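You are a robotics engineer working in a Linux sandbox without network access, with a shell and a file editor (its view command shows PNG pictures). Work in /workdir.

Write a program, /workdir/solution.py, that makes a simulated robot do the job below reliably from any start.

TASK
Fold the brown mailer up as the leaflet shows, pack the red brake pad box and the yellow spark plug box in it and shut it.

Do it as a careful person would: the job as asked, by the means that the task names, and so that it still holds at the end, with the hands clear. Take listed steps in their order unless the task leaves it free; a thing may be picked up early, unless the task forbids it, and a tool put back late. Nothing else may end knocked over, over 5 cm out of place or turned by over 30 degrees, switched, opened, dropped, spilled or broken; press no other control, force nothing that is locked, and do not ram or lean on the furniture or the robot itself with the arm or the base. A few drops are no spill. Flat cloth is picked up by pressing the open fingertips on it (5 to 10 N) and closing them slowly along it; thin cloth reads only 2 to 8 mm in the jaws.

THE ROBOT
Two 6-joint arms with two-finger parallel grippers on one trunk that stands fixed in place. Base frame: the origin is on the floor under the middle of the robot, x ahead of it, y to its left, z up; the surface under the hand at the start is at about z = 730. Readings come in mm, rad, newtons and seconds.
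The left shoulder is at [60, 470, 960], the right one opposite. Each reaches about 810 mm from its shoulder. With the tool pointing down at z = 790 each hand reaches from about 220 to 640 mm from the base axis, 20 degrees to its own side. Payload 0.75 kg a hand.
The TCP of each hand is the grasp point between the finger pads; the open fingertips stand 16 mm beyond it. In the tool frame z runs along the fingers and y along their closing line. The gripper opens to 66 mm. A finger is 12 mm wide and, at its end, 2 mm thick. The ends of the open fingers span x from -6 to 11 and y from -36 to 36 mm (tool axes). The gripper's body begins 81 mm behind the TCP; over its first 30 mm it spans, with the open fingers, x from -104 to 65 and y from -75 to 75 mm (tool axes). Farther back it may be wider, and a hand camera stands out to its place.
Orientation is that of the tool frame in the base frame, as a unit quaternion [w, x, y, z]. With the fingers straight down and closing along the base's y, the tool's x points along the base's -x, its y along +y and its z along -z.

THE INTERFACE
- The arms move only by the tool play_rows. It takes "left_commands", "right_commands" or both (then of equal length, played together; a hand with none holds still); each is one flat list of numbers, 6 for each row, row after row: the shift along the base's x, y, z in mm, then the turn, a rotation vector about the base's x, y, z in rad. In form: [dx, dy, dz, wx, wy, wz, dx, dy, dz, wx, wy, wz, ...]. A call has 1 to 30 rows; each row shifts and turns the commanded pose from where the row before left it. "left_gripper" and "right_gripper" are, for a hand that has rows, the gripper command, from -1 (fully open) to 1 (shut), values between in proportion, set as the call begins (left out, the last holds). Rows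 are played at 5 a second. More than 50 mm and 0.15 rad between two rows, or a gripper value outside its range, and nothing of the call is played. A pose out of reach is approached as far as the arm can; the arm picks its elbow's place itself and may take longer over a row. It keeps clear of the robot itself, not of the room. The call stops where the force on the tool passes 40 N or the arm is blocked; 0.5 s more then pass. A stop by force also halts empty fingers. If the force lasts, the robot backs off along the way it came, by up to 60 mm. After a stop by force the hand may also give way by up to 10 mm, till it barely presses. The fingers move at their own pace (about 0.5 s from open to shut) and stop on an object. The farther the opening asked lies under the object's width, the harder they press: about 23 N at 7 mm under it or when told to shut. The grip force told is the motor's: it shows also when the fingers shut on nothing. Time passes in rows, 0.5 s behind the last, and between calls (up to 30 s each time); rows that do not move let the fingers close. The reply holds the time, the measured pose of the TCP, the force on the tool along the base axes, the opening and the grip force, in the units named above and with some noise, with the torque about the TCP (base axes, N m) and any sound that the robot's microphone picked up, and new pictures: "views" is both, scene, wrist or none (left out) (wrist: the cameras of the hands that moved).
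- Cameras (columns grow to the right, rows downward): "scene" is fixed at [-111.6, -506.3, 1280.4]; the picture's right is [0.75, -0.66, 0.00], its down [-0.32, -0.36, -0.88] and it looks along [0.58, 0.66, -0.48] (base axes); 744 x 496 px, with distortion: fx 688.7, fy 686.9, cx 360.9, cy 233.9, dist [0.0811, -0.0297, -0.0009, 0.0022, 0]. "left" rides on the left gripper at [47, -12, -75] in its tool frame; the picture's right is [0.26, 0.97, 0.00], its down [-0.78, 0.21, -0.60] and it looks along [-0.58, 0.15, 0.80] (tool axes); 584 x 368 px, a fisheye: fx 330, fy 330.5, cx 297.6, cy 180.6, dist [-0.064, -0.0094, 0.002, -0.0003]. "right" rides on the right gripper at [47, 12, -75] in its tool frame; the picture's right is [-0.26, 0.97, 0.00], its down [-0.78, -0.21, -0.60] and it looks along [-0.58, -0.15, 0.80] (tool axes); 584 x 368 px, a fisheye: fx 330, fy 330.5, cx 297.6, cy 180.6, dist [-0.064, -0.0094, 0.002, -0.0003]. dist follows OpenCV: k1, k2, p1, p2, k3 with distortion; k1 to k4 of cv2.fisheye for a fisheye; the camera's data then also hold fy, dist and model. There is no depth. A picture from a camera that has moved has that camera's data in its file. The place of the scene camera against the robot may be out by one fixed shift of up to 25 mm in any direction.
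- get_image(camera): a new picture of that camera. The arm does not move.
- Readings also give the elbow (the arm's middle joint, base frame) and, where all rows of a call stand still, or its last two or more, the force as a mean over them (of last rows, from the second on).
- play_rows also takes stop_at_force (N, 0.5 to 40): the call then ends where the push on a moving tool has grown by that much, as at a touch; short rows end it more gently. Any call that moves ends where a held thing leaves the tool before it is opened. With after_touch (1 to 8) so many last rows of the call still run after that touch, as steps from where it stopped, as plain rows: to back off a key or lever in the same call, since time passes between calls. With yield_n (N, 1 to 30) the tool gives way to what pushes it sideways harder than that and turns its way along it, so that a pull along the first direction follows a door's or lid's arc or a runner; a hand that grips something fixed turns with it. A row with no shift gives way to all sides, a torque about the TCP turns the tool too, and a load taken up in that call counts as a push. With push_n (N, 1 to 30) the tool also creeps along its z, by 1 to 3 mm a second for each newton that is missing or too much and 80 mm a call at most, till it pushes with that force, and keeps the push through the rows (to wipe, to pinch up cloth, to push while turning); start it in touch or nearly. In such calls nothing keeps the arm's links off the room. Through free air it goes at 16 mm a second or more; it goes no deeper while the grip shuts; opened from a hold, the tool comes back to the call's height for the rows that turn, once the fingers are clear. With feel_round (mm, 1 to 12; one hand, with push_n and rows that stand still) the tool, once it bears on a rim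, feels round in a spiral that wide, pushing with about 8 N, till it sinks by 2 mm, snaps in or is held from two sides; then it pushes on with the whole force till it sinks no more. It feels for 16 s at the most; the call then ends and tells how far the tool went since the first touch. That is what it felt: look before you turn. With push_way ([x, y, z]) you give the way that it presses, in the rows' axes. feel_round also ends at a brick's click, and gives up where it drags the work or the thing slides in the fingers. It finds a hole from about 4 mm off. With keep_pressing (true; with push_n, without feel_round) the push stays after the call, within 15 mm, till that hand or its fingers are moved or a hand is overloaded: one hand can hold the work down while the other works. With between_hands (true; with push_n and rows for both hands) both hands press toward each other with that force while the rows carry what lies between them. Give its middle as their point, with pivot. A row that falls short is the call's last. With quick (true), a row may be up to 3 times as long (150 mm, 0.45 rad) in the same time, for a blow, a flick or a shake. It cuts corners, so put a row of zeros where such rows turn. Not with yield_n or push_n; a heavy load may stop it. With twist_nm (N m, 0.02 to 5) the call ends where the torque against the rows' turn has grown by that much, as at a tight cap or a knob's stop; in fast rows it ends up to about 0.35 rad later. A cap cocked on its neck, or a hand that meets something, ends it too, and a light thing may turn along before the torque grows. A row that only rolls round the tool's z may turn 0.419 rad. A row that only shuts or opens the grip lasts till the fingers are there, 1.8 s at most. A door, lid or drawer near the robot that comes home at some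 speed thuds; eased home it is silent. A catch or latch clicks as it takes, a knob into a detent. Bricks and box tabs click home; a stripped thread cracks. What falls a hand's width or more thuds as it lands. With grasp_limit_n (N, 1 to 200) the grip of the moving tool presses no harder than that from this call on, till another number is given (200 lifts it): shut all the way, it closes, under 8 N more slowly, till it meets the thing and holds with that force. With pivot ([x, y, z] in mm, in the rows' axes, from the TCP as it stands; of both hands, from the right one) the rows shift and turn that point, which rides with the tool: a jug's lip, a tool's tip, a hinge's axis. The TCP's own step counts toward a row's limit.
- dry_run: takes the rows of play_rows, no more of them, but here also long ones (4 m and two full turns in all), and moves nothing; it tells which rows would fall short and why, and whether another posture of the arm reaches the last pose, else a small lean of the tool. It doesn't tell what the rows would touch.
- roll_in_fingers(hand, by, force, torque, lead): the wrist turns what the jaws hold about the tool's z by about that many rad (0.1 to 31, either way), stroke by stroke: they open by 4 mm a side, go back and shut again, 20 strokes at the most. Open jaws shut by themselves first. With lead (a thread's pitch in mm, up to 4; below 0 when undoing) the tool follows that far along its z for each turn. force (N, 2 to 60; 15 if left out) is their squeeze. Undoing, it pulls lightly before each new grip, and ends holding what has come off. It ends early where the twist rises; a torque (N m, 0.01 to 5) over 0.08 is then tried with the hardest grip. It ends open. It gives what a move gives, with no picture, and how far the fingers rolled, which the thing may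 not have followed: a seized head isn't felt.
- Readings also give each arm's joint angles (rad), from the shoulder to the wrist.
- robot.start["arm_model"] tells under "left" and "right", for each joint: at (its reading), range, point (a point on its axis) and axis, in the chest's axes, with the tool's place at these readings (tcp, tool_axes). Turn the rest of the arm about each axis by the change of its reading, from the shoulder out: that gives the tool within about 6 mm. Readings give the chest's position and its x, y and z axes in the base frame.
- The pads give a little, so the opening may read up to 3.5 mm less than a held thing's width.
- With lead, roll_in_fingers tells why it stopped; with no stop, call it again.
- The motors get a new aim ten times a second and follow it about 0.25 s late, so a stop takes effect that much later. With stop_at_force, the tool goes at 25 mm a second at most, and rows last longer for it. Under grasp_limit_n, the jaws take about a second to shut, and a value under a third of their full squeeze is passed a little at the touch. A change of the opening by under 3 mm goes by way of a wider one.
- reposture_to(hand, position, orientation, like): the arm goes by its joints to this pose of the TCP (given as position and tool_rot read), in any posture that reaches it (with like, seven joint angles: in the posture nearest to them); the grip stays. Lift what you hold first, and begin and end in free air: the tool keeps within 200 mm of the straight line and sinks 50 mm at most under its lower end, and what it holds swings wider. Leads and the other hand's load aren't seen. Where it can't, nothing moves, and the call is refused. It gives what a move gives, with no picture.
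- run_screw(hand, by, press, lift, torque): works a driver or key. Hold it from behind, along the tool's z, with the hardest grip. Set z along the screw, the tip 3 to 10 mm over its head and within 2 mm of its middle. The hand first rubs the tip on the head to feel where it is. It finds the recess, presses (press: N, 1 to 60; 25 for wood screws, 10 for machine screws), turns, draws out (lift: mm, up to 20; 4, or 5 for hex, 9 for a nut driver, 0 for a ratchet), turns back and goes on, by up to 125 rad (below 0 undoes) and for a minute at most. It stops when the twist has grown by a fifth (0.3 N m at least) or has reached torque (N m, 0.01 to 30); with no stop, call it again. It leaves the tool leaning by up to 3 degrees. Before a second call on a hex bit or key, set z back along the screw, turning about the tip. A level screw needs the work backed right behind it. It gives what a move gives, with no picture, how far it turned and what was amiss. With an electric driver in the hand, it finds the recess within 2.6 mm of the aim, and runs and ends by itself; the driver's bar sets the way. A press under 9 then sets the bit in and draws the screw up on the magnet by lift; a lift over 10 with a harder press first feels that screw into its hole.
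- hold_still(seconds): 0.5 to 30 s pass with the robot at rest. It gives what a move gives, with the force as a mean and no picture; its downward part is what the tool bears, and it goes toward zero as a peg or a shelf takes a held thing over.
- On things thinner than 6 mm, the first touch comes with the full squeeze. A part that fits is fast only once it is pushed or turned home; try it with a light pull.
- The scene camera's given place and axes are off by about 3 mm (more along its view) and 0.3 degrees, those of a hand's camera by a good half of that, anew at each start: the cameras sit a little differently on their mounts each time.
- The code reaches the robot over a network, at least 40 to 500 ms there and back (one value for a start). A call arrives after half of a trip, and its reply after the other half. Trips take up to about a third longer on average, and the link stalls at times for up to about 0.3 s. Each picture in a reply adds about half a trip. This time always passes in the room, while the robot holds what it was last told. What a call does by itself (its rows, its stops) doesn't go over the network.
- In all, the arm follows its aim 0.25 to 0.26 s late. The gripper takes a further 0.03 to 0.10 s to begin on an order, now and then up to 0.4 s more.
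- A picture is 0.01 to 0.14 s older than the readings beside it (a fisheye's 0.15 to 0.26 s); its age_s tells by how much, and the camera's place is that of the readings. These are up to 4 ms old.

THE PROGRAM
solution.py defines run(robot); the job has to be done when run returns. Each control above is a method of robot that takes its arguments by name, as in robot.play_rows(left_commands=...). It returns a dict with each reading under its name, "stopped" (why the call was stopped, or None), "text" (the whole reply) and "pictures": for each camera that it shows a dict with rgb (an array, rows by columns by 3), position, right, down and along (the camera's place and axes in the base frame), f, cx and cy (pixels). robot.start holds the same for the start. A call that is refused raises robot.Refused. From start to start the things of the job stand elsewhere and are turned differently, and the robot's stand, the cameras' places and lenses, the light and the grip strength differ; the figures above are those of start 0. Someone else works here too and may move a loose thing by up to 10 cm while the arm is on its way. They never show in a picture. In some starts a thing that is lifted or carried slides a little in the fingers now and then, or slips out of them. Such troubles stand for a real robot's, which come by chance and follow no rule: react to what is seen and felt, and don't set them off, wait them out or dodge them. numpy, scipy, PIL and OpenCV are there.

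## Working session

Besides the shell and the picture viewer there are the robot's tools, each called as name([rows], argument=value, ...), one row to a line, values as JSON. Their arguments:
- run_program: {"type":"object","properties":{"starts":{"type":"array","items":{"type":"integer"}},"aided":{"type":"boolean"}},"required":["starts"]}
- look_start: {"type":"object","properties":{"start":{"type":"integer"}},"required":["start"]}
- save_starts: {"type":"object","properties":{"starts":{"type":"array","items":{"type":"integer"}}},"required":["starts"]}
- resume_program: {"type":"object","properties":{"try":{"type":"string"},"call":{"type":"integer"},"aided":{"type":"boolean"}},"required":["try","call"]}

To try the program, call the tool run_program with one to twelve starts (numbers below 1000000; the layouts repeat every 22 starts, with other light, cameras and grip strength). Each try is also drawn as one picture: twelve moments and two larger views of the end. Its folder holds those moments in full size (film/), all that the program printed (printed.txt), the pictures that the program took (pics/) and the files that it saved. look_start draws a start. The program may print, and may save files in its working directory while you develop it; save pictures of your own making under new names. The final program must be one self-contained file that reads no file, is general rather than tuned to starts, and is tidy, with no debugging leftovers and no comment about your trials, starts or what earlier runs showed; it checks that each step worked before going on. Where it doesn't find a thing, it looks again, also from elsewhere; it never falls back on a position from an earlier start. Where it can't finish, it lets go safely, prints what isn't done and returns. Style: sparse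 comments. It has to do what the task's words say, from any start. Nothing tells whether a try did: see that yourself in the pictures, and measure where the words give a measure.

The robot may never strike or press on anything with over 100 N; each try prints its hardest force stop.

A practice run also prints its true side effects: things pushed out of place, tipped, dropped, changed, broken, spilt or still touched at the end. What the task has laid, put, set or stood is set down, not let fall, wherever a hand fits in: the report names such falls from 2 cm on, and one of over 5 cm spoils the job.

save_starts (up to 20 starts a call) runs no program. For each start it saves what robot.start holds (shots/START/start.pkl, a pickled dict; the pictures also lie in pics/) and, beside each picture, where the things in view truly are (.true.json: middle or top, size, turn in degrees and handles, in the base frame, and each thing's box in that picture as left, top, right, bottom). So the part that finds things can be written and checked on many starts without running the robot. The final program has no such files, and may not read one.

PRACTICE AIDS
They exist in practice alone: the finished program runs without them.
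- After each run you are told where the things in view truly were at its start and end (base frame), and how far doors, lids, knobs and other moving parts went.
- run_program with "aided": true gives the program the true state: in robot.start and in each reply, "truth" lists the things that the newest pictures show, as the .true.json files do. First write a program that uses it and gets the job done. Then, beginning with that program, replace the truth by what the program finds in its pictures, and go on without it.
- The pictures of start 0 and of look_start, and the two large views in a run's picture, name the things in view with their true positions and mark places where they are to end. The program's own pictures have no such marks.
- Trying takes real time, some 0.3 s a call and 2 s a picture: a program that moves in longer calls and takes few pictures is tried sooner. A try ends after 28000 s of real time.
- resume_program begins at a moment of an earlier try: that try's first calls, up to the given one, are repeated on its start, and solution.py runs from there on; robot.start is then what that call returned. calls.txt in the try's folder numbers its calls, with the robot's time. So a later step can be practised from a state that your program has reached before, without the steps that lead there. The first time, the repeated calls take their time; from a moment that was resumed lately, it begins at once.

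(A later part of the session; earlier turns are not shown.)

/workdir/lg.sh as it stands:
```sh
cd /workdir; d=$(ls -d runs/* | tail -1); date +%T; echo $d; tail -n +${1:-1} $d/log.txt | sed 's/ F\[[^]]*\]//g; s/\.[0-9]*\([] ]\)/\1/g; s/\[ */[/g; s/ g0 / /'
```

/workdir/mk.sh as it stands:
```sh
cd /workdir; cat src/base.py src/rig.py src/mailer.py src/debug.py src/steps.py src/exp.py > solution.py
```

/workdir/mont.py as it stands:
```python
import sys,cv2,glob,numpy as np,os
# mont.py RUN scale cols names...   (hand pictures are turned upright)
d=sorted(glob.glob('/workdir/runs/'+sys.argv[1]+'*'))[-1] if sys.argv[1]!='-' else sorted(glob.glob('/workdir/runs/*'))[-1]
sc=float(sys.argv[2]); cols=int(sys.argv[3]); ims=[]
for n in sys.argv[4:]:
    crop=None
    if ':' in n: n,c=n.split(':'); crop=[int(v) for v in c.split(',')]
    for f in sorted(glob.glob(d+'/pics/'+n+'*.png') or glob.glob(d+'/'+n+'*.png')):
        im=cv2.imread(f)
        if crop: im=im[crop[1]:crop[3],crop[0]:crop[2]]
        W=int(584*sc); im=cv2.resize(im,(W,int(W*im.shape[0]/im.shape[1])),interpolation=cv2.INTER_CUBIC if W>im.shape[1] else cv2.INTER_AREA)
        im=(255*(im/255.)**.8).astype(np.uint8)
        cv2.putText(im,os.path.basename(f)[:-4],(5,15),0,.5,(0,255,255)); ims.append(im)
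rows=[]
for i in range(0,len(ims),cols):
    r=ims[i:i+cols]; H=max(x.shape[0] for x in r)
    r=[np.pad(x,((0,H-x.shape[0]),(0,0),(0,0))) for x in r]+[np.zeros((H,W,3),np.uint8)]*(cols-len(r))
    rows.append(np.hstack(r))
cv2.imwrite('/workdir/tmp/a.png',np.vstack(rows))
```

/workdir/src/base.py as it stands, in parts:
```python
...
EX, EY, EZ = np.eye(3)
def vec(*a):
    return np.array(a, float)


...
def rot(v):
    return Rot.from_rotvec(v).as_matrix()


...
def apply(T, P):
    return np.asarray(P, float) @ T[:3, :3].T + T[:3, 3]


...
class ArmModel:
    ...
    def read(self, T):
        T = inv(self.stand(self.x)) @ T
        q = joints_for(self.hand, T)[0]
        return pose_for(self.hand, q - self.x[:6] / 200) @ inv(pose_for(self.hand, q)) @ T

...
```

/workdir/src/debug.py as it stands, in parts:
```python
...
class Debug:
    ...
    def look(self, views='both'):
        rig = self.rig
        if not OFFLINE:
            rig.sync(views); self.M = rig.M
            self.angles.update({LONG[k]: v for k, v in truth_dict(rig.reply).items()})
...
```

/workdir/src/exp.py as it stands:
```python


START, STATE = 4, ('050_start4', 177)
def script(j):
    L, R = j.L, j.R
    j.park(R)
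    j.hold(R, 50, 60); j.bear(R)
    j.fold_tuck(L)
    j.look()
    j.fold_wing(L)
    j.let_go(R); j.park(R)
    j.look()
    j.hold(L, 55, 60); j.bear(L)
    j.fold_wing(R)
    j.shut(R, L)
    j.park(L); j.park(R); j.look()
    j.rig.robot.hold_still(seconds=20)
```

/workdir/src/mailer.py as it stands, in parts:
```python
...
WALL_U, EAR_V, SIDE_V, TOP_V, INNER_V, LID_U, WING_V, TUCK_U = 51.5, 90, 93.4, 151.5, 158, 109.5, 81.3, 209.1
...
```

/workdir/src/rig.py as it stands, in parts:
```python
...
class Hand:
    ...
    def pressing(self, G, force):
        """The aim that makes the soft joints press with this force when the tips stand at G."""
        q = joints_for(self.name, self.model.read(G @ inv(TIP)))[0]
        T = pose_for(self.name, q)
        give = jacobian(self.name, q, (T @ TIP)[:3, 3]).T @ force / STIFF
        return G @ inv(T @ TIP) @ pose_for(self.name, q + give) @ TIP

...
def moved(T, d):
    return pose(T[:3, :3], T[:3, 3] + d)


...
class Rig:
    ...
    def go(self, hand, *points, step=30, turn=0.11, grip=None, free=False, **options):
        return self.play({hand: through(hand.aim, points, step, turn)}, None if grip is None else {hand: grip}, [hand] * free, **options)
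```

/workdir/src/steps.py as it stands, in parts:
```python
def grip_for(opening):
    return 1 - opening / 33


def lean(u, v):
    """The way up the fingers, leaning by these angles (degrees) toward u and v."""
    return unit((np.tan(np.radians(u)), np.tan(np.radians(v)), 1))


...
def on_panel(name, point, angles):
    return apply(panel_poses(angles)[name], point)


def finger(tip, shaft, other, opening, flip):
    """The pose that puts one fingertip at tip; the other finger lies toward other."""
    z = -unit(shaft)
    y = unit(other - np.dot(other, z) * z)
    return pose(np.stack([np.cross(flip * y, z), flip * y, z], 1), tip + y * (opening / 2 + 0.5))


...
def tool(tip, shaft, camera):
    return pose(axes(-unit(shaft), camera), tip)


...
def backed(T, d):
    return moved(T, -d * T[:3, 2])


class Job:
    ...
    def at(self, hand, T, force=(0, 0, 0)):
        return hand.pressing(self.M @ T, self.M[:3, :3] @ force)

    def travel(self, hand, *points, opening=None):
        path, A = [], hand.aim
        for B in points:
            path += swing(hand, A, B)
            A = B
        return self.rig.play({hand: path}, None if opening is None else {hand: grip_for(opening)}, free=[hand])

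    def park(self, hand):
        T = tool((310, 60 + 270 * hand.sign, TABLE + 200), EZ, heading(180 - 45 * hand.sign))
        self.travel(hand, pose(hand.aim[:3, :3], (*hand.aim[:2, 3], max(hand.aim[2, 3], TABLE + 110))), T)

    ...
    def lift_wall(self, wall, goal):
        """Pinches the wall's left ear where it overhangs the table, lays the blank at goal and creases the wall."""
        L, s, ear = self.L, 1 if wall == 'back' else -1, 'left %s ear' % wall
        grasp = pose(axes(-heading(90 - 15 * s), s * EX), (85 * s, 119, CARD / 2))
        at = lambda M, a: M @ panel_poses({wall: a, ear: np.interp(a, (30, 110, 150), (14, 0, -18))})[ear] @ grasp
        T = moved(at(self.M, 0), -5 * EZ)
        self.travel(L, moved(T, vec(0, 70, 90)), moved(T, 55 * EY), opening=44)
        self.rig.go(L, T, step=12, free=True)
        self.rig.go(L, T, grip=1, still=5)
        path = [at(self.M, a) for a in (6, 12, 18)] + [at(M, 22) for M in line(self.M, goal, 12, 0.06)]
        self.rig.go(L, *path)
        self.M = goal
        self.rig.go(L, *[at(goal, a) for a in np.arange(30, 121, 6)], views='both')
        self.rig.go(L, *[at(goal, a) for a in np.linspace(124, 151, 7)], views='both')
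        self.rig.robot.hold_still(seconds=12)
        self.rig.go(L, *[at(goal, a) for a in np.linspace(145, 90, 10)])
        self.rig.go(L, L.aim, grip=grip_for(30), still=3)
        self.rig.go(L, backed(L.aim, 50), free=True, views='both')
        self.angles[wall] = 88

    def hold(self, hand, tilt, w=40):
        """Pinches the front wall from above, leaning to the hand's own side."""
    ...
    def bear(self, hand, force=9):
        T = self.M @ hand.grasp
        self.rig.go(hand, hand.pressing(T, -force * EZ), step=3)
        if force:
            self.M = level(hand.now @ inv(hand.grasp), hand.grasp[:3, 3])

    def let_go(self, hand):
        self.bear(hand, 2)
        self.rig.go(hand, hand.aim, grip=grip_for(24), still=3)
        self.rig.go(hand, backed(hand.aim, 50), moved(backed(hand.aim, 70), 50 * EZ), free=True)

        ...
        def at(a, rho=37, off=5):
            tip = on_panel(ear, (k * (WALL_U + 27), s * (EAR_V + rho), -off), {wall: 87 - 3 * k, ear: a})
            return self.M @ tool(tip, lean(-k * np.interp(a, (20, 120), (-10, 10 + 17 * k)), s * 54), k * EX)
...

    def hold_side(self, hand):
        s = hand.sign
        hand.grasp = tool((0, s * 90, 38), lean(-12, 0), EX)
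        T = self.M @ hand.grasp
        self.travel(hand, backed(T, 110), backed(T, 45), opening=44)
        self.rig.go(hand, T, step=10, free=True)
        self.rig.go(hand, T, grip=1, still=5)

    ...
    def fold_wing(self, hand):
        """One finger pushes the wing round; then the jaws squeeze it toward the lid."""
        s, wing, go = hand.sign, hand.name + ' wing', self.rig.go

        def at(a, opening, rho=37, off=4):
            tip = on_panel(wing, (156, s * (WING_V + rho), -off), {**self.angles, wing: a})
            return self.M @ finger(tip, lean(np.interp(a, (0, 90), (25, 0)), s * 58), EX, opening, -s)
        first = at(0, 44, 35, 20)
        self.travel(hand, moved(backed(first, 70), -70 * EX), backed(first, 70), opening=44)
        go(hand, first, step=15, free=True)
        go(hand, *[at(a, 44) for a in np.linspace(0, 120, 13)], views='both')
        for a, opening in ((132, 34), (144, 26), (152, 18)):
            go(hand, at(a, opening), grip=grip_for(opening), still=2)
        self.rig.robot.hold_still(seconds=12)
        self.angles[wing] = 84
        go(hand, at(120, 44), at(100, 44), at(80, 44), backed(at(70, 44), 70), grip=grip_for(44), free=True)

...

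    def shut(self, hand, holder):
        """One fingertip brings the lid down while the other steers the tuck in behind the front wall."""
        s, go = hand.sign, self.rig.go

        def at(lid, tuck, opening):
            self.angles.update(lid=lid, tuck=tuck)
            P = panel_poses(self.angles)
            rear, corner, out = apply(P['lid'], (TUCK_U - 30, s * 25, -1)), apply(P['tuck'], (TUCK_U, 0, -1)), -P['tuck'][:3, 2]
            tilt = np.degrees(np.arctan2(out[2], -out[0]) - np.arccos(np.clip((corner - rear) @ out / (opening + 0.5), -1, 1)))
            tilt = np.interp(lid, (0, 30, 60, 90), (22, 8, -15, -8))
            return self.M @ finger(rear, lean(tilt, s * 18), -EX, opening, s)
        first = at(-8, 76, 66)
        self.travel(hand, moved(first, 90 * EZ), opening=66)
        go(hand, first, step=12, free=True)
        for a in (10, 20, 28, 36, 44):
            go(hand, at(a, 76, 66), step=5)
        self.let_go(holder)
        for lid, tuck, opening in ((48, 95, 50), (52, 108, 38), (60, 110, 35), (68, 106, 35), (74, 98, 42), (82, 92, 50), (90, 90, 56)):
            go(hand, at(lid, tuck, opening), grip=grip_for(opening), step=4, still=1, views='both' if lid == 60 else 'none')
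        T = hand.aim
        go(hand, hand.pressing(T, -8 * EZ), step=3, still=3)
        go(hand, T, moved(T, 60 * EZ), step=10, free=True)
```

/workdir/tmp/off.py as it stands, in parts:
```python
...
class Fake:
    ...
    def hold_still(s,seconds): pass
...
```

```bash
cd /workdir && python3 - <<'E'
s=open('src/steps.py').read()
s=s.replace('''    def hold_side(self, hand):
        s = hand.sign
        hand.grasp = tool((0, s * 90, 38), lean(-12, 0), EX)
''','''    def hold_side(self, hand, forward=False):
        """Pinches a side wall from above; forward keeps the hand clear of the wing and tuck."""
        s = hand.sign
        hand.grasp = tool((-20, s * 90, 46), lean(-36, 0), -EX) if forward else tool((0, s * 90, 38), lean(-12, 0), EX)
''')
s=s.replace('''            rear, corner, out = apply(P['lid'], (TUCK_U - 30, s * 25, -1)), apply(P['tuck'], (TUCK_U, 0, -1)), -P['tuck'][:3, 2]
            tilt = np.degrees(np.arctan2(out[2], -out[0]) - np.arccos(np.clip((corner - rear) @ out / (opening + 0.5), -1, 1)))
            tilt = np.interp(lid, (0, 30, 60, 90), (22, 8, -15, -8))
            return self.M @ finger(rear, lean(tilt, s * 18), -EX, opening, s)''','''            rear = apply(P['lid'], (TUCK_U - 30, s * 35, -1))
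            tilt = np.interp(lid, (0, 30, 60, 90), (16, 4, -15, -8))
            return self.M @ finger(rear, lean(tilt, s * 32), -EX, opening, s * CAM)''')
s=s.replace('''        for a in (10, 20, 28, 36, 44):
            go(hand, at(a, 76, 66), step=5)
        self.let_go(holder)
''','''        for a in (10, 20, 30):
            go(hand, at(a, 76, 66), step=5)
        self.let_go(holder)
        go(hand, at(42, 76, 66), step=5)
''')
open('src/steps.py','w').write(s)
s=open('src/exp.py').read()
s=s.replace("j.hold(R, 50, 60)","j.hold_side(R, True)").replace("j.hold(L, 55, 60)","j.hold_side(L, True)")+"CAM = 1\n"
open('src/exp.py','w').write(s)
E
sh mk.sh; python3 tmp/off.py 4 r v q f| grep -v "^park.* [lr] \[[ 0-9]\|^let_go.* [lr] \[[ 0-9]\|^bear.* [lr] \[[ 0-9]\|^fold_.* [lr] \[[ 0-9]"; sed -i 's/^CAM = 1/CAM = -1/' src/exp.py; sh mk.sh;  python3 tmp/off.py 4 r v q f| grep shut
```

```text
hold_side:595<script r [ 71.  32.  98. -48.  49. 105.]
hold_side:596<script r [ 68.  38.  96. -51.  45. 107.]
hold_side:597<script r [ 68.  38.  96. -51.  45. 107.]
hold_side:595<script l [ 67.  23. 115. -57.  38. 107.]
hold_side:596<script l [ 64.  30. 112. -63.  34. 111.]
hold_side:597<script l [ 64.  30. 112. -63.  34. 111.]
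shut:734<script r [ 42.  33.  66.  34.  71. 122.]
shut:735<script r [ 42.  39.  74.  38.  60. 114.]
shut:737<script r [ 45.  34.  82.  37.  53. 114.]
shut:737<script r [ 47.  31.  87.  36.  46. 116.]
shut:737<script r [ 49.  29.  92.  35.  40. 118.]
shut:739<script r [ 53.  27.  98.  31.  29. 123.]
shut:741<script r [ 54.  28.  99.  27.  25. 127.]
shut:741<script r [ 55.  28. 100.  24.  22. 130.]
shut:741<script r [ 58.  28. 103.  14.  16. 142.]
shut:741<script r [ 57.  28. 103.  19.  16. 136.]
shut:741<script r [ 58.  29. 103.  23.  16. 132.]
shut:741<script r [ 58.  30. 104.  29.  16. 127.]
shut:741<script r [ 58.  31. 104.  35.  16. 121.]
shut:743<script r [ 58.  32. 105.  34.  17. 121.]
shut:744<script r [ 58.  24. 102.  23.  24. 134.]
hold_side:597<script [r f+1/right_front_ear -1] [r f+1/right_top -3] [r f+1/right_inner -3] [r f-1/right_front_ear -1] [r f-1/right_outer -4] [r f-1/right_top -4] [l f+1/left_front_ear -1] [l f+1/left_outer -4] [l f+1/left_top -4] [l f-1/left_front_ear -1] [l f-1/left_top -4] [l f-1/left_inner -4]
bear:563<script [r f+1/right_front_ear -7] [r f+1/right_top -8] [r f+1/right_inner -8] [r f-1/right_outer -4] [r f-1/right_top -3] [r f+1/front -9] [r f+1/right_outer -4] [l f+1/left_outer -3] [l f+1/left_top -3] [l f-1/left_front_ear -6] [l f-1/left_top -8] [l f-1/left_inner -8] [l f-1/left_outer -3] [l f-1/front -7]
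fold_tuck:716<script [l f+1/tuck -1] [l f-1/tuck -1]
fold_tuck:717<script [l f+1/tuck -3] [l f+1/left_wing -5] [l f-1/tuck -1]
fold_tuck:719<script [l f+1/left_wing -4] [l f-1/tuck -3] [l f+1/tuck -1]
fold_wing:699<script [l f+1/left_wing -1] [r f-1/right_wing -2]
fold_wing:701<script [l f-1/lid -6] [l f-1/left_wing -6] [r f+1/lid -6] [r f+1/right_wing -6]
fold_wing:704<script [l f+1/left_wing -6] [r f-1/right_wing -6]
bear:563<let_go [r f+1/front -1] [r f+1/right_front_ear -2] [r f+1/right_top -5] [r f+1/right_inner -5] [r f-1/right_front_ear -1] [r f-1/right_outer -4] [r f-1/right_top -4] [l f+1/left_front_ear -1] [l f+1/left_outer -4] [l f+1/left_top -3] [l f-1/left_front_ear -2] [l f-1/left_top -5] [l f-1/left_inner -5] [l rail/tuck -3]
shut:735<script [r f+1/tuck -1] [r f+1/lid -1]
shut:737<script [r f-1/tuck -8]
let_go:569<shut [l rail/tuck 0]
shut:739<script [r f-1/tuck -3]
shut:743<script [r f+1/lid -4]
shut:744<script [r f+1/lid -3]
time 127
shut:734<script r [ 42.  34.  64.  34.  72. -57.]
shut:735<script r [ 42.  39.  73.  38.  61. -66.]
shut:737<script r [ 45.  34.  81.  37.  53. -65.]
shut:737<script r [ 47.  32.  86.  36.  47. -63.]
shut:737<script r [ 50.  30.  91.  35.  40. -61.]
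let_go:569<shut l [ 65.  30. 113. -62.  35. 114.]
let_go:570<shut l [ 71.  13. 115. -46.  48.  98.]
shut:739<script r [ 54.  28.  97.  30.  30. -56.]
shut:741<script r [ 55.  28.  98.  26.  26. -52.]
shut:741<script r [ 55.  28.  99.  23.  23. -49.]
shut:741<script r [ 58.  28. 102.  12.  17. -37.]
shut:741<script r [ 58.  29. 102.  18.  17. -42.]
shut:741<script r [ 58.  29. 102.  22.  17. -46.]
shut:741<script r [ 58.  30. 103.  27.  16. -51.]
shut:741<script r [ 58.  31. 103.  33.  17. -57.]
shut:743<script r [ 58.  32. 104.  32.  18. -57.]
shut:744<script r [ 58.  24. 101.  22.  25. -45.]
shut:735<script [r f-1/tuck -1] [r f-1/lid -1]
shut:737<script [r f+1/tuck -7]
let_go:569<shut [l rail/tuck 0]
shut:739<script [r f+1/tuck -3]
shut:741<script [hands rail/d405 6]
shut:743<script [hands rail/d405 12] [r f-1/lid -4]
shut:744<script [hands rail/d405 5] [r f-1/lid -2]
```

```bash
cd /workdir && python3 - <<'E'
s=open('src/steps.py').read()
a=s.index("    def shut(self"); 
s=s[:a]+'''    def on_lid(self, hand, lid, below, slant, opening, side):
        """One fingertip on the outside of the lid, below the tuck's crease; the other finger lies in front."""
        self.angles['lid'] = lid
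        tip = on_panel('lid', (TUCK_U - below, hand.sign * 30, -1), self.angles)
        ahead = rot(np.radians(slant + 90 - lid - self.angles['back']) * EY)
        return self.M @ finger(tip, ahead @ lean(0, hand.sign * side), ahead @ -EX, opening, hand.sign * CAM)

    def tip_lid(self, hand):
        """Brings the lid forward till both wings are between the side walls."""
        at = lambda a: self.on_lid(hand, a, 22, 14, 66, 30 - max(a, 0) / 3)
        self.travel(hand, moved(at(-8), 70 * EZ), opening=66)
        self.rig.go(hand, at(-8), step=12, free=True)
        for a in (10, 20, 26, 32):
            self.rig.go(hand, at(a), step=5)

    def shut(self, hand):
        """One fingertip brings the lid down while the other steers the tuck in behind the front wall."""
        go = self.rig.go

        def astride(lid, tuck, rho=36, wider=0):
            self.angles['tuck'] = tuck
            t = np.radians(tuck)
            ahead, up = rho * np.sin(t) + 2.5 * (1 - np.cos(t)), 36 + rho * np.cos(t) + 2.5 * np.sin(t)
            opening = np.hypot(ahead, up) + wider
            return self.on_lid(hand, lid, 36, np.degrees(np.arctan2(up, ahead)), opening, np.interp(lid, (20, 60), (32, 12))), opening
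        lid, tuck = self.angles['lid'], self.angles['tuck']
        T, opening = astride(lid, tuck - 6)
        self.travel(hand, backed(T, 55), opening=min(66, opening))
        go(hand, T, step=10, free=True)
        for way in ((max(lid, 42), 88), (50, 108), (58, 110), (64, 107, 34), (70, 102, 30), (76, 97, 21), (82, 92, 14, 8)):
            T, opening = astride(*way)
            go(hand, T, grip=grip_for(opening), step=4, still=1, views='both' if way[0] == 58 else 'none')
        T = self.on_lid(hand, 90, 30, 85, 50, 12)
        go(hand, T, grip=grip_for(50), step=4)
        go(hand, hand.pressing(T, -8 * EZ), step=3, still=3)
        go(hand, T, moved(T, 60 * EZ), step=10, free=True)
'''
open('src/steps.py','w').write(s)
s=open('src/exp.py').read()
s=s.replace("    j.shut(R, L)\n    j.park(L); j.park(R)","    j.tip_lid(R); j.let_go(L); j.park(L)\n    j.rig.go(R, backed(R.aim, 50), free=True); j.look()\n    j.shut(R)\n    j.park(R)")
open('src/exp.py','w').write(s)
E
sh mk.sh; python3 tmp/off.py 4 r v q f| grep "shut\|tip_lid\|let_go.*script \[\|park.*script \["; sed -i 's/^CAM = -1/CAM = 1/' src/exp.py; sh mk.sh;  python3 tmp/off.py 4 r v q f| grep  "shut\|tip_lid\|let_go.*script \[\|park.*script \["
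```

```text
tip_lid:733<script r [ 41.  42.  52.  38.  82. -44.]
tip_lid:734<script r [ 41.  46.  59.  40.  74. -51.]
tip_lid:736<script r [ 48.  34.  77.  27.  54. -50.]
tip_lid:736<script r [ 53.  31.  83.  15.  45. -43.]
tip_lid:736<script r [ 57.  30.  87.   5.  41. -35.]
tip_lid:736<script r [ 60.  29.  89.  -6.  38. -25.]
shut:750<script r [ 41.  40.  64.  37.  78. -49.]
shut:751<script r [ 45.  43.  67.  38.  71. -50.]
shut:754<script r [ 52.  36.  78.  22.  54. -45.]
shut:754<script r [ 59.  33.  86.  -2.  41. -28.]
shut:754<script r [ 64.  34.  87. -20.  40. -13.]
shut:754<script r [ 66.  35.  88. -25.  40.  -7.]
shut:754<script r [ 66.  35.  88. -25.  39.  -7.]
shut:754<script r [ 64.  36.  86. -15.  41. -15.]
shut:754<script r [ 63.  37.  85.  -9.  42. -20.]
shut:756<script r [ 60.  39.  81.   5.  49. -31.]
shut:757<script r [ 60.  40.  81.   5.  49. -31.]
shut:758<script r [ 60.  34.  78.   5.  57. -30.]
park:492<script [hands f-1/d405 19] [hands rail/d405 9]
let_go:569<script [l rail/tuck 1]
let_go:570<script [hands d405/d405 19] [hands rail/d405 10] [hands mount/d405 19] [hands f-1/d405 19]
tip_lid:734<script [r f-1/lid -1]
tip_lid:736<script [r f+1/tuck -4]
shut:757<script [r f-1/lid -3]
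shut:758<script [r f-1/lid -2]
tip_lid:733<script r [ 40.  41.  54.  39.  81. 135.]
tip_lid:734<script r [ 40.  45.  61.  40.  73. 128.]
tip_lid:736<script r [ 48.  34.  79.  27.  53. 129.]
tip_lid:736<script r [ 53.  31.  85.  15.  45. 137.]
tip_lid:736<script r [ 56.  29.  88.   5.  40. 144.]
tip_lid:736<script r [ 60.  29.  91.  -6.  37. 155.]
shut:750<script r [ 41.  39.  66.  37.  77. 130.]
shut:751<script r [ 44.  42.  69.  39.  70. 129.]
shut:754<script r [ 52.  36.  79.  22.  54. 134.]
shut:754<script r [ 59.  33.  87.  -2.  40. 151.]
shut:754<script r [ 64.  34.  89. -20.  39. 168.]
shut:754<script r [ 65.  34.  89. -25.  39. 173.]
shut:754<script r [ 66.  35.  90. -25.  38. 173.]
shut:754<script r [ 64.  35.  87. -15.  40. 165.]
shut:754<script r [ 63.  36.  86.  -9.  41. 160.]
shut:756<script r [ 60.  38.  82.   5.  48. 149.]
shut:757<script r [ 60.  39.  83.   5.  49. 149.]
shut:758<script r [ 60.  33.  79.   5.  56. 150.]
let_go:569<script [l rail/tuck 1]
tip_lid:734<script [r f+1/lid -1]
tip_lid:736<script [r f-1/tuck -4]
shut:754<script [r limit6 1]
shut:757<script [r f+1/lid -4]
shut:758<script [r f+1/lid -2]
```

```bash
cd /workdir && python3 - <<'E'
s=open('src/steps.py').read()
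s=s.replace("opening, hand.sign * CAM)","opening, -hand.sign)")
s=s.replace("moved(backed(hand.aim, 70), 50 * EZ), free=True)","moved(backed(hand.aim, 70), vec(0, 40 * hand.sign, 30)), free=True)")
open('src/steps.py','w').write(s)
E
sh mk.sh; python3 tmp/off.py 4 r v
```

```text
bear:563<let_go [l rail/tuck -5]
let_go:569<script [l rail/tuck 1]
let_go:570<script [hands d405/d405 19]
time 134
```

resume_program(try="050_start4", call=177, aided=true)

```text
start 4: the program ran to its end; ended at 690 s after 68 calls; force stops 0; side effects: none; picture: runs/051_start4/film.png
truly, at the start (base frame, mm): brown mailer middle [306.0, 24.0, 731.0], turned -98.0 degrees; red brake pad box middle [545.0, -137.0, 741.0], turned 14.0 degrees; brown mailer inside top [310.0, 24.0, 733.0], turned -98.0 degrees; yellow spark plug box middle [524.0, -251.0, 741.0], turned 76.0 degrees; round orange lens middle [405.0, -300.0, 754.0], turned -90.0 degrees; round orange lens middle [305.0, -300.0, 754.0], turned -90.0 degrees; chrome reflector bowl middle [370.0, -385.0, 741.0], turned -90.0 degrees; blue jet kit box middle [324.0, -230.0, 739.0], turned -90.0 degrees; large white bulb middle [280.0, -417.0, 757.0], turned -90.0 degrees; brown mailer left outer wall middle [324.0, 146.0, 731.0], turned to -0.0 degrees (shut 90.0, open 0.0); brown mailer left back ear middle [400.0, 124.0, 731.0], turned to 0.0 degrees (shut 90.0, open 0.0); brown mailer back wall middle [386.0, 13.0, 731.0], turned to -0.0 degrees (shut 90.0, open 0.0); black lamp housing middle [485.0, -435.0, 744.0], turned -90.0 degrees; brown mailer left wall top middle [328.0, 178.0, 731.0], turned to -0.0 degrees (shut 90.0, open 0.0); red reflector button middle [360.0, -457.0, 737.0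], turned -90.0 degrees; brown mailer left front ear middle [244.0, 147.0, 731.0], turned to -0.0 degrees (shut 90.0, open 0.0)
truly, at the end (base frame, mm): brown mailer middle [315.0, 33.0, 731.0], turned -105.0 degrees; red brake pad box middle [308.0, -6.0, 744.0], turned -103.0 degrees; yellow spark plug box middle [331.0, 64.0, 744.0], turned 166.0 degrees; round orange lens middle [305.0, -300.0, 754.0], turned -90.0 degrees; blue jet kit box middle [324.0, -230.0, 739.0], turned -90.0 degrees; brown mailer right lid wing middle [295.0, -46.0, 814.0], turned to 91.4 degrees (shut 90.0, open 0.0); brown mailer right wall top middle [291.0, -54.0, 790.0], turned to 82.0 degrees (shut 90.0, open 0.0); round orange lens middle [405.0, -300.0, 754.0], turned -90.0 degrees; brown mailer left lid wing middle [359.0, 128.0, 828.0], turned to -1.6 degrees (shut 90.0, open 0.0); brown mailer right outer wall middle [290.0, -57.0, 761.0], turned to 89.6 degrees (shut 90.0, open 0.0); brown mailer right front ear middle [260.0, -46.0, 761.0], turned to 89.4 degrees (shut 90.0, open 0.0); brown mailer lid middle [332.0, 28.0, 828.0], turned to 38.7 degrees (shut 90.0, open 0.0); brown mailer tuck flap middle [280.0, 42.0, 853.0], turned to 79.9 degrees (shut 90.0, open 0.0); brown mailer left front ear middle [307.0, 128.0, 761.0], turned to 89.4 degrees (shut 90.0, open 0.0); brown mailer left outer wall middle [339.0, 123.0, 761.0], turned to 89.5 degrees (shut 90.0, open 0.0); chrome reflector bowl middle [370.0, -385.0, 741.0], turned -90.0 degrees
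truly, parts that move: brown mailer left outer wall turns from 90 (shut) to 0 (open) degrees: -0 at the start, -0 to 90 on the way, 89.5 at the end; brown mailer left back ear turns from 90 (shut) to 0 (open) degrees: 0 at the start, 0 to 89.5 on the way, 89.5 at the end; brown mailer back wall turns from 90 (shut) to 0 (open) degrees: -0 at the start, -0 to 91.3 on the way, 91.3 at the end; brown mailer left wall top turns from 90 (shut) to 0 (open) degrees: -0 at the start, -0 to 93.3 on the way, 93.1 at the end; brown mailer left front ear turns from 90 (shut) to 0 (open) degrees: -0 at the start, -0 to 89.5 on the way, 89.4 at the end; brown mailer right lid wing turns from 90 (shut) to 0 (open) degrees: -1.1 at the start, -1.1 to 154.3 on the way, 91.4 at the end; brown mailer right wall top turns from 90 (shut) to 0 (open) degrees: 81.1 at the start, 81 to 83.5 on the way, 82 at the end; brown mailer tuck flap turns from 90 (shut) to 0 (open) degrees: -1.1 at the start, -1.1 to 134.2 on the way, 79.9 at the end
```

```bash
cd /workdir && sh lg.sh | cut -c1-150
```

```text
21:44:43
runs/051_start4
178 park r [-53 -242 199] d[1 0 0] o30  M371,31,731 -1 t0 lt=91 rbe=89 rfe=89 ri=98 ro=90 rt=81 rw=-1 tuck=-1
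179 hold_side r [-41 -92 84] d[0 -3 2] o44  B=86 F=84 lid=-1
180 hold_side r [-16 -87 46] d[-1 3 1] o44  li=88
181 hold_side r [-16 -90 46] d[0 2 1] o8 g33  M372,32,731 -2 t0
182 bear r [-16 -90 46] d[13 9 18] o8 g32  M373,32,733 -2 t1
183 fold_tuck l [69 137 201] d[-2 3 1] o44  M373,32,733 -3 t1
184 fold_tuck l [69 63 190 ] d[0 -2 1] o44  M373,32,732 -3 t1
185 fold_tuck l [69 63 189] d[0 -2 0] o2 g34  M373,31,732 -3 t0 lid=-3 tuck=1
186 fold_tuck l [33 64 153 ] d[-2 -2 2] o2 g32  M374,31,731 -4 t0 lbe=89 lid=0 rt=82 tuck=108
187 fold_tuck l [39 64 142] d[-1 -2 2] o2 g33  lw=-12 tuck=130
188 hold_still l [40 64 142] d[0 -2 2] o2 g32 | r [-16 -90 46] d[11 10 18] o8 g33  
189 fold_tuck l [35 64 168] d[0 -2 0] o2 g33  lw=-1 tuck=77
190 fold_tuck l [39 68 169] d[4 2 1] o22  M374,31,732 -4 t0
191 fold_tuck l [24 147 169] d[3 2 -3] o22  
192 look l [20 143 173] d[-1 -1 1] o22  
193 fold_wing l [119 171 140 ] d[-1 1 3] o44  
194 fold_wing l [103 108 101] d[0 -4 1] o44  
195 fold_wing l [64 84 109 ] d[14 17 0] o44  M373,31,734 -4 t2 lo=90 lw=21 ri=97 rt=83
196 fold_wing l [62 74 109] d[13 14 1] o34  M373,31,734 -3 t2 lid=11
197 fold_wing l [63 65 107] d[12 11 -1] o26  M372,31,734 -3 t1
198 fold_wing l [61 61 107] d[11 11 0] o18  M372,31,733 -3 t1 lid=10 lw=19
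199 hold_still l [62 58 107] d[11 8 0] o18 | r [-16 -90 46 ] d[10 8 18] o8 g33  M371,31,733 -3 t1 lw=18
200 fold_wing l [75 155 139] d[1 4 -5] o44  M365,33,731 0 t0 B=91 lid=1 lw=9
201 bear r [-16 -90 49] d[2 2 8] o8 g33  M370,31,735 -4 t2
202 let_go r [-16 -88 50] d[3 4 9] o24  M370,31,731 -3 t0 rt=82
203 let_go r [-57 -130 126] d[0 1 -3] o24  
204 park r [-43 -244 202] d[2 0 2] o24  lfe=89
205 look l [58 154 146] d[-1 -3 1] o44  
206 hold_side l [-46 89 85] d[0 0 3] o44  
207 hold_side l [-19 88 47 ] d[1 -1 1] o44  
208 hold_side l [-19 90 47] d[1 -2 1] o8 g33  M369,29,731 -4 t0 li=90
209 bear l [-19 90 46] d[10 -7 14] o8 g33  M369,30,732 -3 t0
210 fold_wing r [111 -169 141] d[0 -2 1] o44  
211 fold_wing r [93 -107 104] d[-2 3 1] o44  
212 fold_wing r [47 -74 102] d[8 -7 -2] o44  M369,30,733 -3 t1 lid=2 rw=118
213 fold_wing r [37 -61 102] d[0 -1 -2] o34  M370,30,732 -3 t1 lid=-2 rw=128
214 fold_wing r [39 -55 102] d[2 -1 -3] o26  M370,30,733 -3 t1 li=89 lid=-0 rw=142
215 fold_wing r [42 -54 102] d[5 -4 -2] o18 g1  lid=1 rw=154
216 hold_still l [-19 90 46] d[9 -6 13] o8 g33 | r [42 -54 102] d[6 -3 -3] o18 g2  M370,30,732 -2 t1
217 fold_wing r [44 -159 137] d[3 -2 -4] o44  M370,30,732 -2 t0 lid=-0 rw=92
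218 tip_lid r [30 -35 218] d[0 -6 0] o66  
219 tip_lid r [30 -27 149] d[0 2 2] o66  tuck=92
220 tip_lid r [10 -33 132] d[6 -4 -5] o66 g1  lid=6 tuck=78
221 tip_lid r [3 -34 125] d[9 -6 -3] o66 g1  M368,30,732 -3 t0 lid=12
222 tip_lid r [-0 -34 120] d[11 -5 -1] o66 g1  M368,29,732 -3 t0 lid=16
223 tip_lid r [-6 -34 114] d[12 -5 0] o66  M368,29,731 -3 t0 lid=21
224 bear l [-19 90 48] d[0 -4 5] o8 g33  M366,27,733 -4 t1 lid=20 lt=92
225 let_go l [-5 85 48] d[1 -4 6] o24  M346,33,731 -9 t0 lid=11 lt=91
226 let_go l [-53 123 126] d[0 -1 -4] o24  M345,33,731 -9 t0
227 park l [-82 287 199] d[-1 0 0] o24  
228 script r [1 -47 152] d[0 -1 -7] o66  M339,31,731 -12 t0 lid=8
229 look l [-91 286 198] d[-1 1 -2] o24  
230 shut r [56 -61 180] d[3 -3 3] o61  lid=6 tuck=76
231 shut r [22 -28 144] d[0 0 0] o61  M338,31,731 -13 t0 lid=9
232 shut r [-2 -27 114] d[2 3 5] o55 g1  M326,34,731 -16 t0 lid=26 tuck=109
233 shut r [-1 -26 100] d[0 4 5] o50 g3  M322,35,731 -16 t0 lid=31 tuck=123
234 shut r [-0 -26 90] d[0 3 6] o46 g3  M318,36,731 -16 t0 lid=37 tuck=129
235 shut r [-1 -26 85 ] d[2 4 7] o46 g4  lid=42
236 shut r [-2 -25 82] d[4 5 11] o47 g6  lid=44
237 shut r [-3 -25 81] d[0 0 0] o44 g2 stopped in row 3 (right hand): the held thing left the tool; the commanded  M318,37,731 -16 t0 li=87 lid=49 lt=
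238 shut r [-6 -26 75] d[0 4 8] o47 g4  M317,36,731 -16 t0 li=86 lid=56 lt=93 tuck=131
239 shut r [-10 -26 69] d[0 4 7] o51 g4  M316,36,731 -16 t0 lid=66 tuck=126
240 shut r [-12 -26 72 ] d[6 6 14] o52 g9  M316,37,731 -16 t0 lid=68
241 shut r [-13 -26 71] d[9 14 26] o53 g11  tuck=124
242 shut r [-18 -31 112] d[0 -4 -5] o50  M314,33,731 -15 t0 lid=41 tuck=92
243 park r [59 -236 200 ] d[0 0 0] o50  M315,33,731 -15 t0 lid=39 tuck=80
244 look l [-83 286 199] d[-1 1 0] o24  lw=-2
245 hold_still   
```

```bash
cd /workdir
python3 mont.py 051 1.0 2 c195_left c195_scene c212_right c212_scene
```

```text
(no output)
```

View /workdir/tmp/a.png

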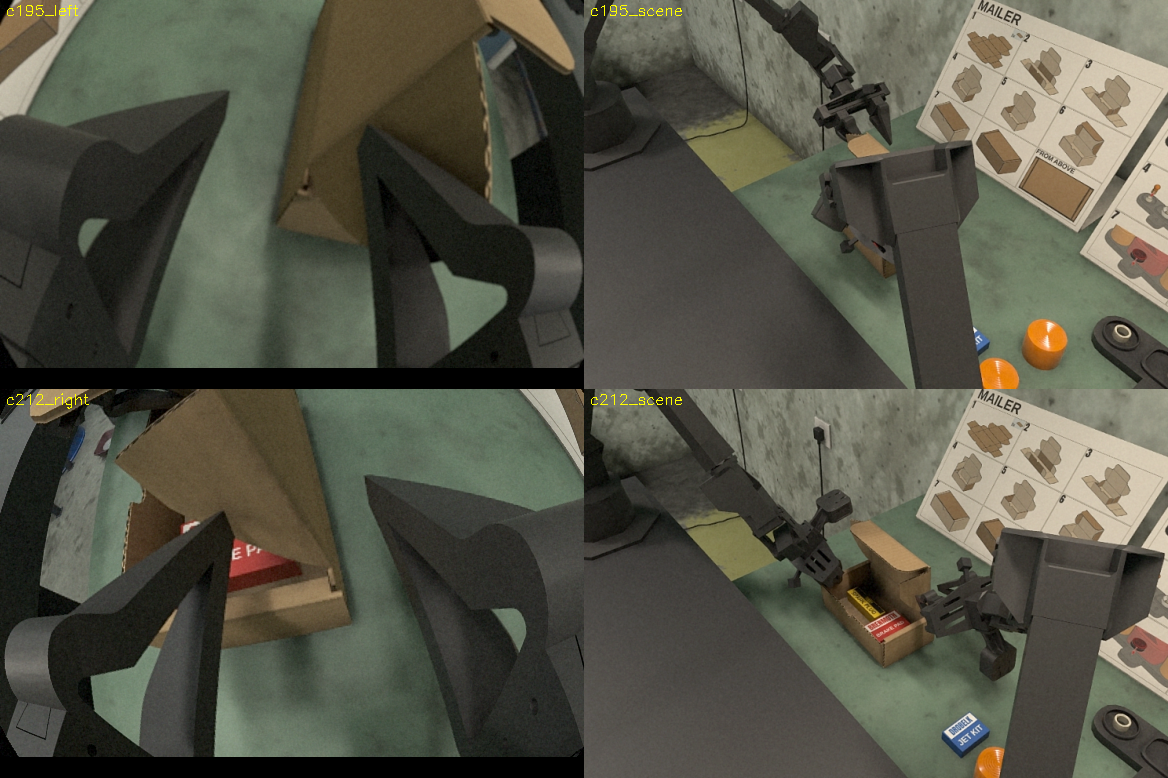

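```bash
cd /workdir && python3 - <<'E'
s=open('src/steps.py').read()
a=s.index("        def at(a, opening, rho=37, off=4):"); b=s.index("        self.rig.robot.hold_still(seconds=12)\n        self.angles[wing]")
s=s[:a]+'''        def at(a, opening, rho=37, off=4):
            tip = on_panel(wing, (154, s * (WING_V + rho), -off), {**self.angles, wing: a}) - np.interp(a, (0, 30, 80, 120), (0, 14, 10, 0)) * EX
            return self.M @ finger(tip, lean(np.interp(a, (0, 30, 90), (10, -8, 0)), s * 58), EX, opening, -s)
        first = at(0, 44, 37, 20)
        self.travel(hand, moved(backed(first, 70), -70 * EX), backed(first, 70), opening=44)
        go(hand, first, step=15, free=True)
        for a in (15, 30, 45, 60, 75, 90, 105, 120):
            go(hand, at(a, 44, 39), step=6)
        for a, opening in ((132, 34), (144, 26), (152, 18)):
            go(hand, at(a, opening), grip=grip_for(opening), still=2)
'''+s[b:]
s=s.replace("self.angles[wing] = 84","self.angles[wing] = 90")
open('src/steps.py','w').write(s)
open('src/exp.py','w').write('''

START, STATE = 4, ('051_start4', 192)
def script(j):
    L, R = j.L, j.R
    j.look()
    j.fold_wing(L)
    j.let_go(R); j.park(R)
    j.look()
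    j.hold_side(L, True); j.bear(L)
    j.fold_wing(R)
    j.tip_lid(R); j.let_go(L); j.park(L)
    j.rig.go(R, backed(R.aim, 50), free=True); j.look()
    j.shut(R)
    j.park(R); j.look()
    j.rig.robot.hold_still(seconds=20)
''')
E
sh mk.sh; python3 tmp/off.py 4 r v
```

```text
bear:563<let_go [l rail/tuck -5]
let_go:569<script [l rail/tuck 1]
let_go:570<script [hands d405/d405 19]
time 112
```

resume_program(try="051_start4", call=192, aided=true)

```text
start 4: the program ran to its end; ended at 703 s after 67 calls; force stops 0; side effects: none; picture: runs/052_start4/film.png
truly, at the start (base frame, mm): brown mailer middle [306.0, 24.0, 731.0], turned -98.0 degrees; red brake pad box middle [545.0, -137.0, 741.0], turned 14.0 degrees; brown mailer inside top [310.0, 24.0, 733.0], turned -98.0 degrees; yellow spark plug box middle [524.0, -251.0, 741.0], turned 76.0 degrees; round orange lens middle [405.0, -300.0, 754.0], turned -90.0 degrees; round orange lens middle [305.0, -300.0, 754.0], turned -90.0 degrees; chrome reflector bowl middle [370.0, -385.0, 741.0], turned -90.0 degrees; blue jet kit box middle [324.0, -230.0, 739.0], turned -90.0 degrees; large white bulb middle [280.0, -417.0, 757.0], turned -90.0 degrees; brown mailer left outer wall middle [324.0, 146.0, 731.0], turned to -0.0 degrees (shut 90.0, open 0.0); brown mailer left back ear middle [400.0, 124.0, 731.0], turned to 0.0 degrees (shut 90.0, open 0.0); brown mailer back wall middle [386.0, 13.0, 731.0], turned to -0.0 degrees (shut 90.0, open 0.0); black lamp housing middle [485.0, -435.0, 744.0], turned -90.0 degrees; brown mailer left wall top middle [328.0, 178.0, 731.0], turned to -0.0 degrees (shut 90.0, open 0.0); red reflector button middle [360.0, -457.0, 737.0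], turned -90.0 degrees; brown mailer left front ear middle [244.0, 147.0, 731.0], turned to -0.0 degrees (shut 90.0, open 0.0)
truly, at the end (base frame, mm): brown mailer middle [282.0, 39.0, 731.0], turned -99.0 degrees; red brake pad box middle [284.0, 0.0, 744.0], turned -97.0 degrees; brown mailer inside top [286.0, 38.0, 733.0], turned -99.0 degrees; yellow spark plug box middle [296.0, 72.0, 744.0], turned 175.0 degrees; brown mailer right lid wing middle [294.0, -45.0, 838.0], turned to 92.6 degrees (shut 90.0, open 0.0); round orange lens middle [305.0, -300.0, 754.0], turned -90.0 degrees; blue jet kit box middle [324.0, -230.0, 739.0], turned -90.0 degrees; round orange lens middle [405.0, -300.0, 754.0], turned -90.0 degrees; brown mailer right wall top middle [268.0, -50.0, 790.0], turned to 81.3 degrees (shut 90.0, open 0.0); brown mailer left lid wing middle [319.0, 115.0, 838.0], turned to 92.3 degrees (shut 90.0, open 0.0); brown mailer right outer wall middle [267.0, -53.0, 761.0], turned to 89.6 degrees (shut 90.0, open 0.0); brown mailer right inner wall middle [268.0, -46.0, 762.0], turned to 97.9 degrees (shut 90.0, open 0.0); brown mailer tuck flap middle [299.0, 36.0, 895.0], turned to 71.3 degrees (shut 90.0, open 0.0); brown mailer left wall top middle [296.0, 128.0, 789.0], turned to 91.3 degrees (shut 90.0, open 0.0); brown mailer right front ear middle [236.0, -45.0, 761.0], turned to 89.4 degrees (shut 90.0, open 0.0); brown mailer lid middle [327.0, 32.0, 839.0], turned to 3.6 degrees (shut 90.0, open 0.0)
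truly, parts that move: brown mailer left outer wall turns from 90 (shut) to 0 (open) degrees: -0 at the start, -0 to 89.9 on the way, 89.5 at the end; brown mailer left back ear turns from 90 (shut) to 0 (open) degrees: 0 at the start, 0 to 89.5 on the way, 89.5 at the end; brown mailer back wall turns from 90 (shut) to 0 (open) degrees: -0 at the start, -0 to 91.3 on the way, 91.3 at the end; brown mailer left wall top turns from 90 (shut) to 0 (open) degrees: -0 at the start, -0 to 92.5 on the way, 91.3 at the end; brown mailer left front ear turns from 90 (shut) to 0 (open) degrees: -0 at the start, -0 to 89.5 on the way, 89.4 at the end; brown mailer front wall turns from 90 (shut) to 0 (open) degrees: 83.9 at the start, 83.9 to 84 on the way, 84 at the end; brown mailer lid turns from 90 (shut) to 0 (open) degrees: -1.2 at the start, -3.7 to 18.4 on the way, 3.6 at the end; brown mailer left inner wall turns from 90 (shut) to 0 (open) degrees: 87.9 at the start, 87.9 to 89.3 on the way, 88 at the end
```

```bash
cd /workdir && sh lg.sh | cut -c1-150
```

```text
21:56:31
runs/052_start4
193 look l [20 143 173] d[-1 -1 1] o22  M374,31,732 -4 t0 B=85 F=84 lt=91 lw=-1 rbe=89 rfe=89 ri=98 ro=90 rt=82 rw=-1 tuck=77
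194 fold_wing l [109 175 139] d[-1 0 2] o44  lbe=89
195 fold_wing l [104 115 101] d[0 -1 1] o44  
196 fold_wing l [75 122 101] d[3 2 -2] o44  M373,31,732 -4 t0 li=88 lo=90 lw=12
197 fold_wing l [61 123 103] d[4 5 -3] o44  M372,31,733 -3 t1 lw=16
198 fold_wing l [55 120 102] d[6 7 -3] o44  lw=22
199 fold_wing l [49 115 102] d[6 9 -4] o44  M372,31,734 -3 t1 lw=33
200 fold_wing l [46 105 104] d[7 9 -2] o44  M372,31,734 -3 t2 lw=49
201 fold_wing l [46 95 105] d[7 9 -1] o44  lw=67 rt=83
202 fold_wing l [46 83 105 ] d[4 6 -2] o44  M372,31,733 -3 t1 lw=97
203 fold_wing l [50 72 105] d[2 5 -1] o44  M373,31,734 -4 t1 lid=-1 lw=125
204 fold_wing l [47 63 105] d[0 2 -1] o34 g1  M373,31,733 -4 t1 lid=-2 lw=135
205 fold_wing l [49 58 105] d[2 3 -1] o26  M374,31,733 -4 t1 lid=-4 lw=147
206 fold_wing l [49 53 104] d[1 2 -1] o18 g1  lw=155
207 hold_still l [49 53 104] d[2 1 -1] o18 | r [-16 -90 46] d[11 9 18] o8 g33  M374,30,733 -5 t1 ri=97
208 fold_wing l [36 162 140] d[1 2 -3] o44  B=88 lid=-1 lw=93
209 bear r [-16 -90 49] d[1 2 7] o8 g33  M371,31,734 -5 t1
210 let_go r [-16 -88 51] d[2 4 10] o24  M370,31,731 -5 t0 rt=82
211 let_go r [-55 -131 127] d[0 1 -1] o24  lfe=89
212 park r [-40 -245 200] d[1 0 0] o24  
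213 look l [37 158 142] d[-2 -1 -1] o44  
214 hold_side l [-47 91 82] d[-1 1 0] o44  
215 hold_side l [-19 88 47] d[1 -2 1] o44  
216 hold_side l [-19 90 46] d[0 -1 1] o8 g33  M370,29,732 -4 t0 li=89
217 bear l [-19 90 46] d[9 -7 14] o8 g33  
218 fold_wing r [105 -175 137] d[-1 -1 -1] o44  M370,30,732 -4 t0
219 fold_wing r [101 -115 103] d[0 0 1] o44  
220 fold_wing r [72 -121 103] d[4 -3 -1] o43  rw=12
221 fold_wing r [59 -121 103] d[7 -4 -2] o43  M369,29,732 -4 t0 B=91 rw=21
222 fold_wing r [52 -118 103] d[8 -6 -2] o43  M369,29,732 -4 t1 rw=30
223 fold_wing r [46 -110 104] d[7 -5 -1] o43  M369,29,733 -4 t1 rw=47
224 fold_wing r [42 -101 104] d[7 -5 -1] o44  M369,30,733 -4 t1 rw=63
225 fold_wing r [39 -89 104] d[5 -3 -1] o44  rw=84
226 fold_wing r [41 -78 105] d[3 -2 0] o44  lid=1 rw=104
227 fold_wing r [45 -67 104] d[1 -1 -1] o44  M369,30,732 -4 t1 lid=-1 rw=125
228 fold_wing r [42 -59 104] d[-1 0 -1] o34  lid=-3 rw=134
229 fold_wing r [45 -55 104] d[1 0 -1] o26  M370,30,732 -4 t1 rw=148
230 fold_wing r [45 -52 104] d[1 -2 -1] o18  M370,30,732 -4 t0 rw=155
231 hold_still l [-19 90 46] d[8 -6 14] o8 g33 | r [44 -52 104] d[2 0 -1] o18  M371,30,732 -3 t1
232 fold_wing r [32 -157 140] d[2 2 -2] o44  M371,30,732 -3 t0 lid=-1 rw=93
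233 tip_lid r [37 -32 223] d[-1 -2 4] o66  
234 tip_lid r [38 -29 151] d[-1 0 2] o66  M370,30,732 -3 t0 tuck=89
235 tip_lid r [15 -30 134] d[4 0 -6] o66  M370,30,731 -3 t0 lid=2 tuck=78
236 tip_lid r [6 -32 126] d[8 -2 -5] o66  M370,30,732 -3 t0 li=88 lid=9 lt=92
237 tip_lid r [3 -32 122] d[10 -3 -3] o66  M369,30,731 -4 t0 lid=12
238 tip_lid r [-0 -32 117] d[12 -3 -1] o66  M368,30,731 -4 t0 lid=16
239 bear l [-19 90 47] d[-1 -2 5] o8 g33  M367,30,732 -4 t1
240 let_go l [-5 84 49] d[1 -4 6] o24  M349,35,731 -8 t0 lid=7 lt=91
241 let_go l [-52 123 129] d[0 0 -1] o24  
242 park l [-77 287 198] d[2 0 -1] o24  M349,35,732 -8 t0
243 script r [6 -48 157] d[1 -1 -6] o66  M343,33,731 -11 t0 lid=4
244 look l [-90 286 200 ] d[-2 1 0] o24  
245 shut r [62 -60 179] d[2 -1 2] o61  
246 shut r [27 -29 146] d[0 0 1] o61  M342,33,731 -12 t0 lid=5
247 shut r [13 -28 113 ] d[3 2 4] o55 g1  M316,39,731 -15 t0 lid=11 tuck=112
248 shut r [24 -28 97] d[1 3 2] o46  M302,43,731 -15 t0 lid=8 tuck=78
249 shut r [28 -30 86] d[1 2 2] o46 g1  M296,46,731 -16 t0 lid=12
250 shut r [26 -29 81] d[3 3 3] o46 g2  lid=16 tuck=82
251 shut r [23 -29 75] d[3 3 4] o46 g1  lid=18 tuck=85
252 shut r [28 -30 70] d[4 3 2] o43  M290,48,731 -14 t0 lid=13 tuck=94
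253 shut r [26 -29 68] d[6 4 7] o50 g2  M289,48,731 -14 t0 lid=10 tuck=96
254 shut r [26 -28 72] d[14 6 15] o51 g2  lid=1
255 shut r [27 -28 72] d[17 14 27] o51 g4  M288,49,731 -14 t0
256 shut r [24 -31 113] d[0 1 -4] o50  M276,49,731 -12 t0 lid=5 tuck=74
257 park r [67 -240 202] d[0 1 2] o50  M282,39,731 -9 t0 lid=4 tuck=71
258 look l [-16 291 203] d[0 0 4] o24  
259 hold_still   
```

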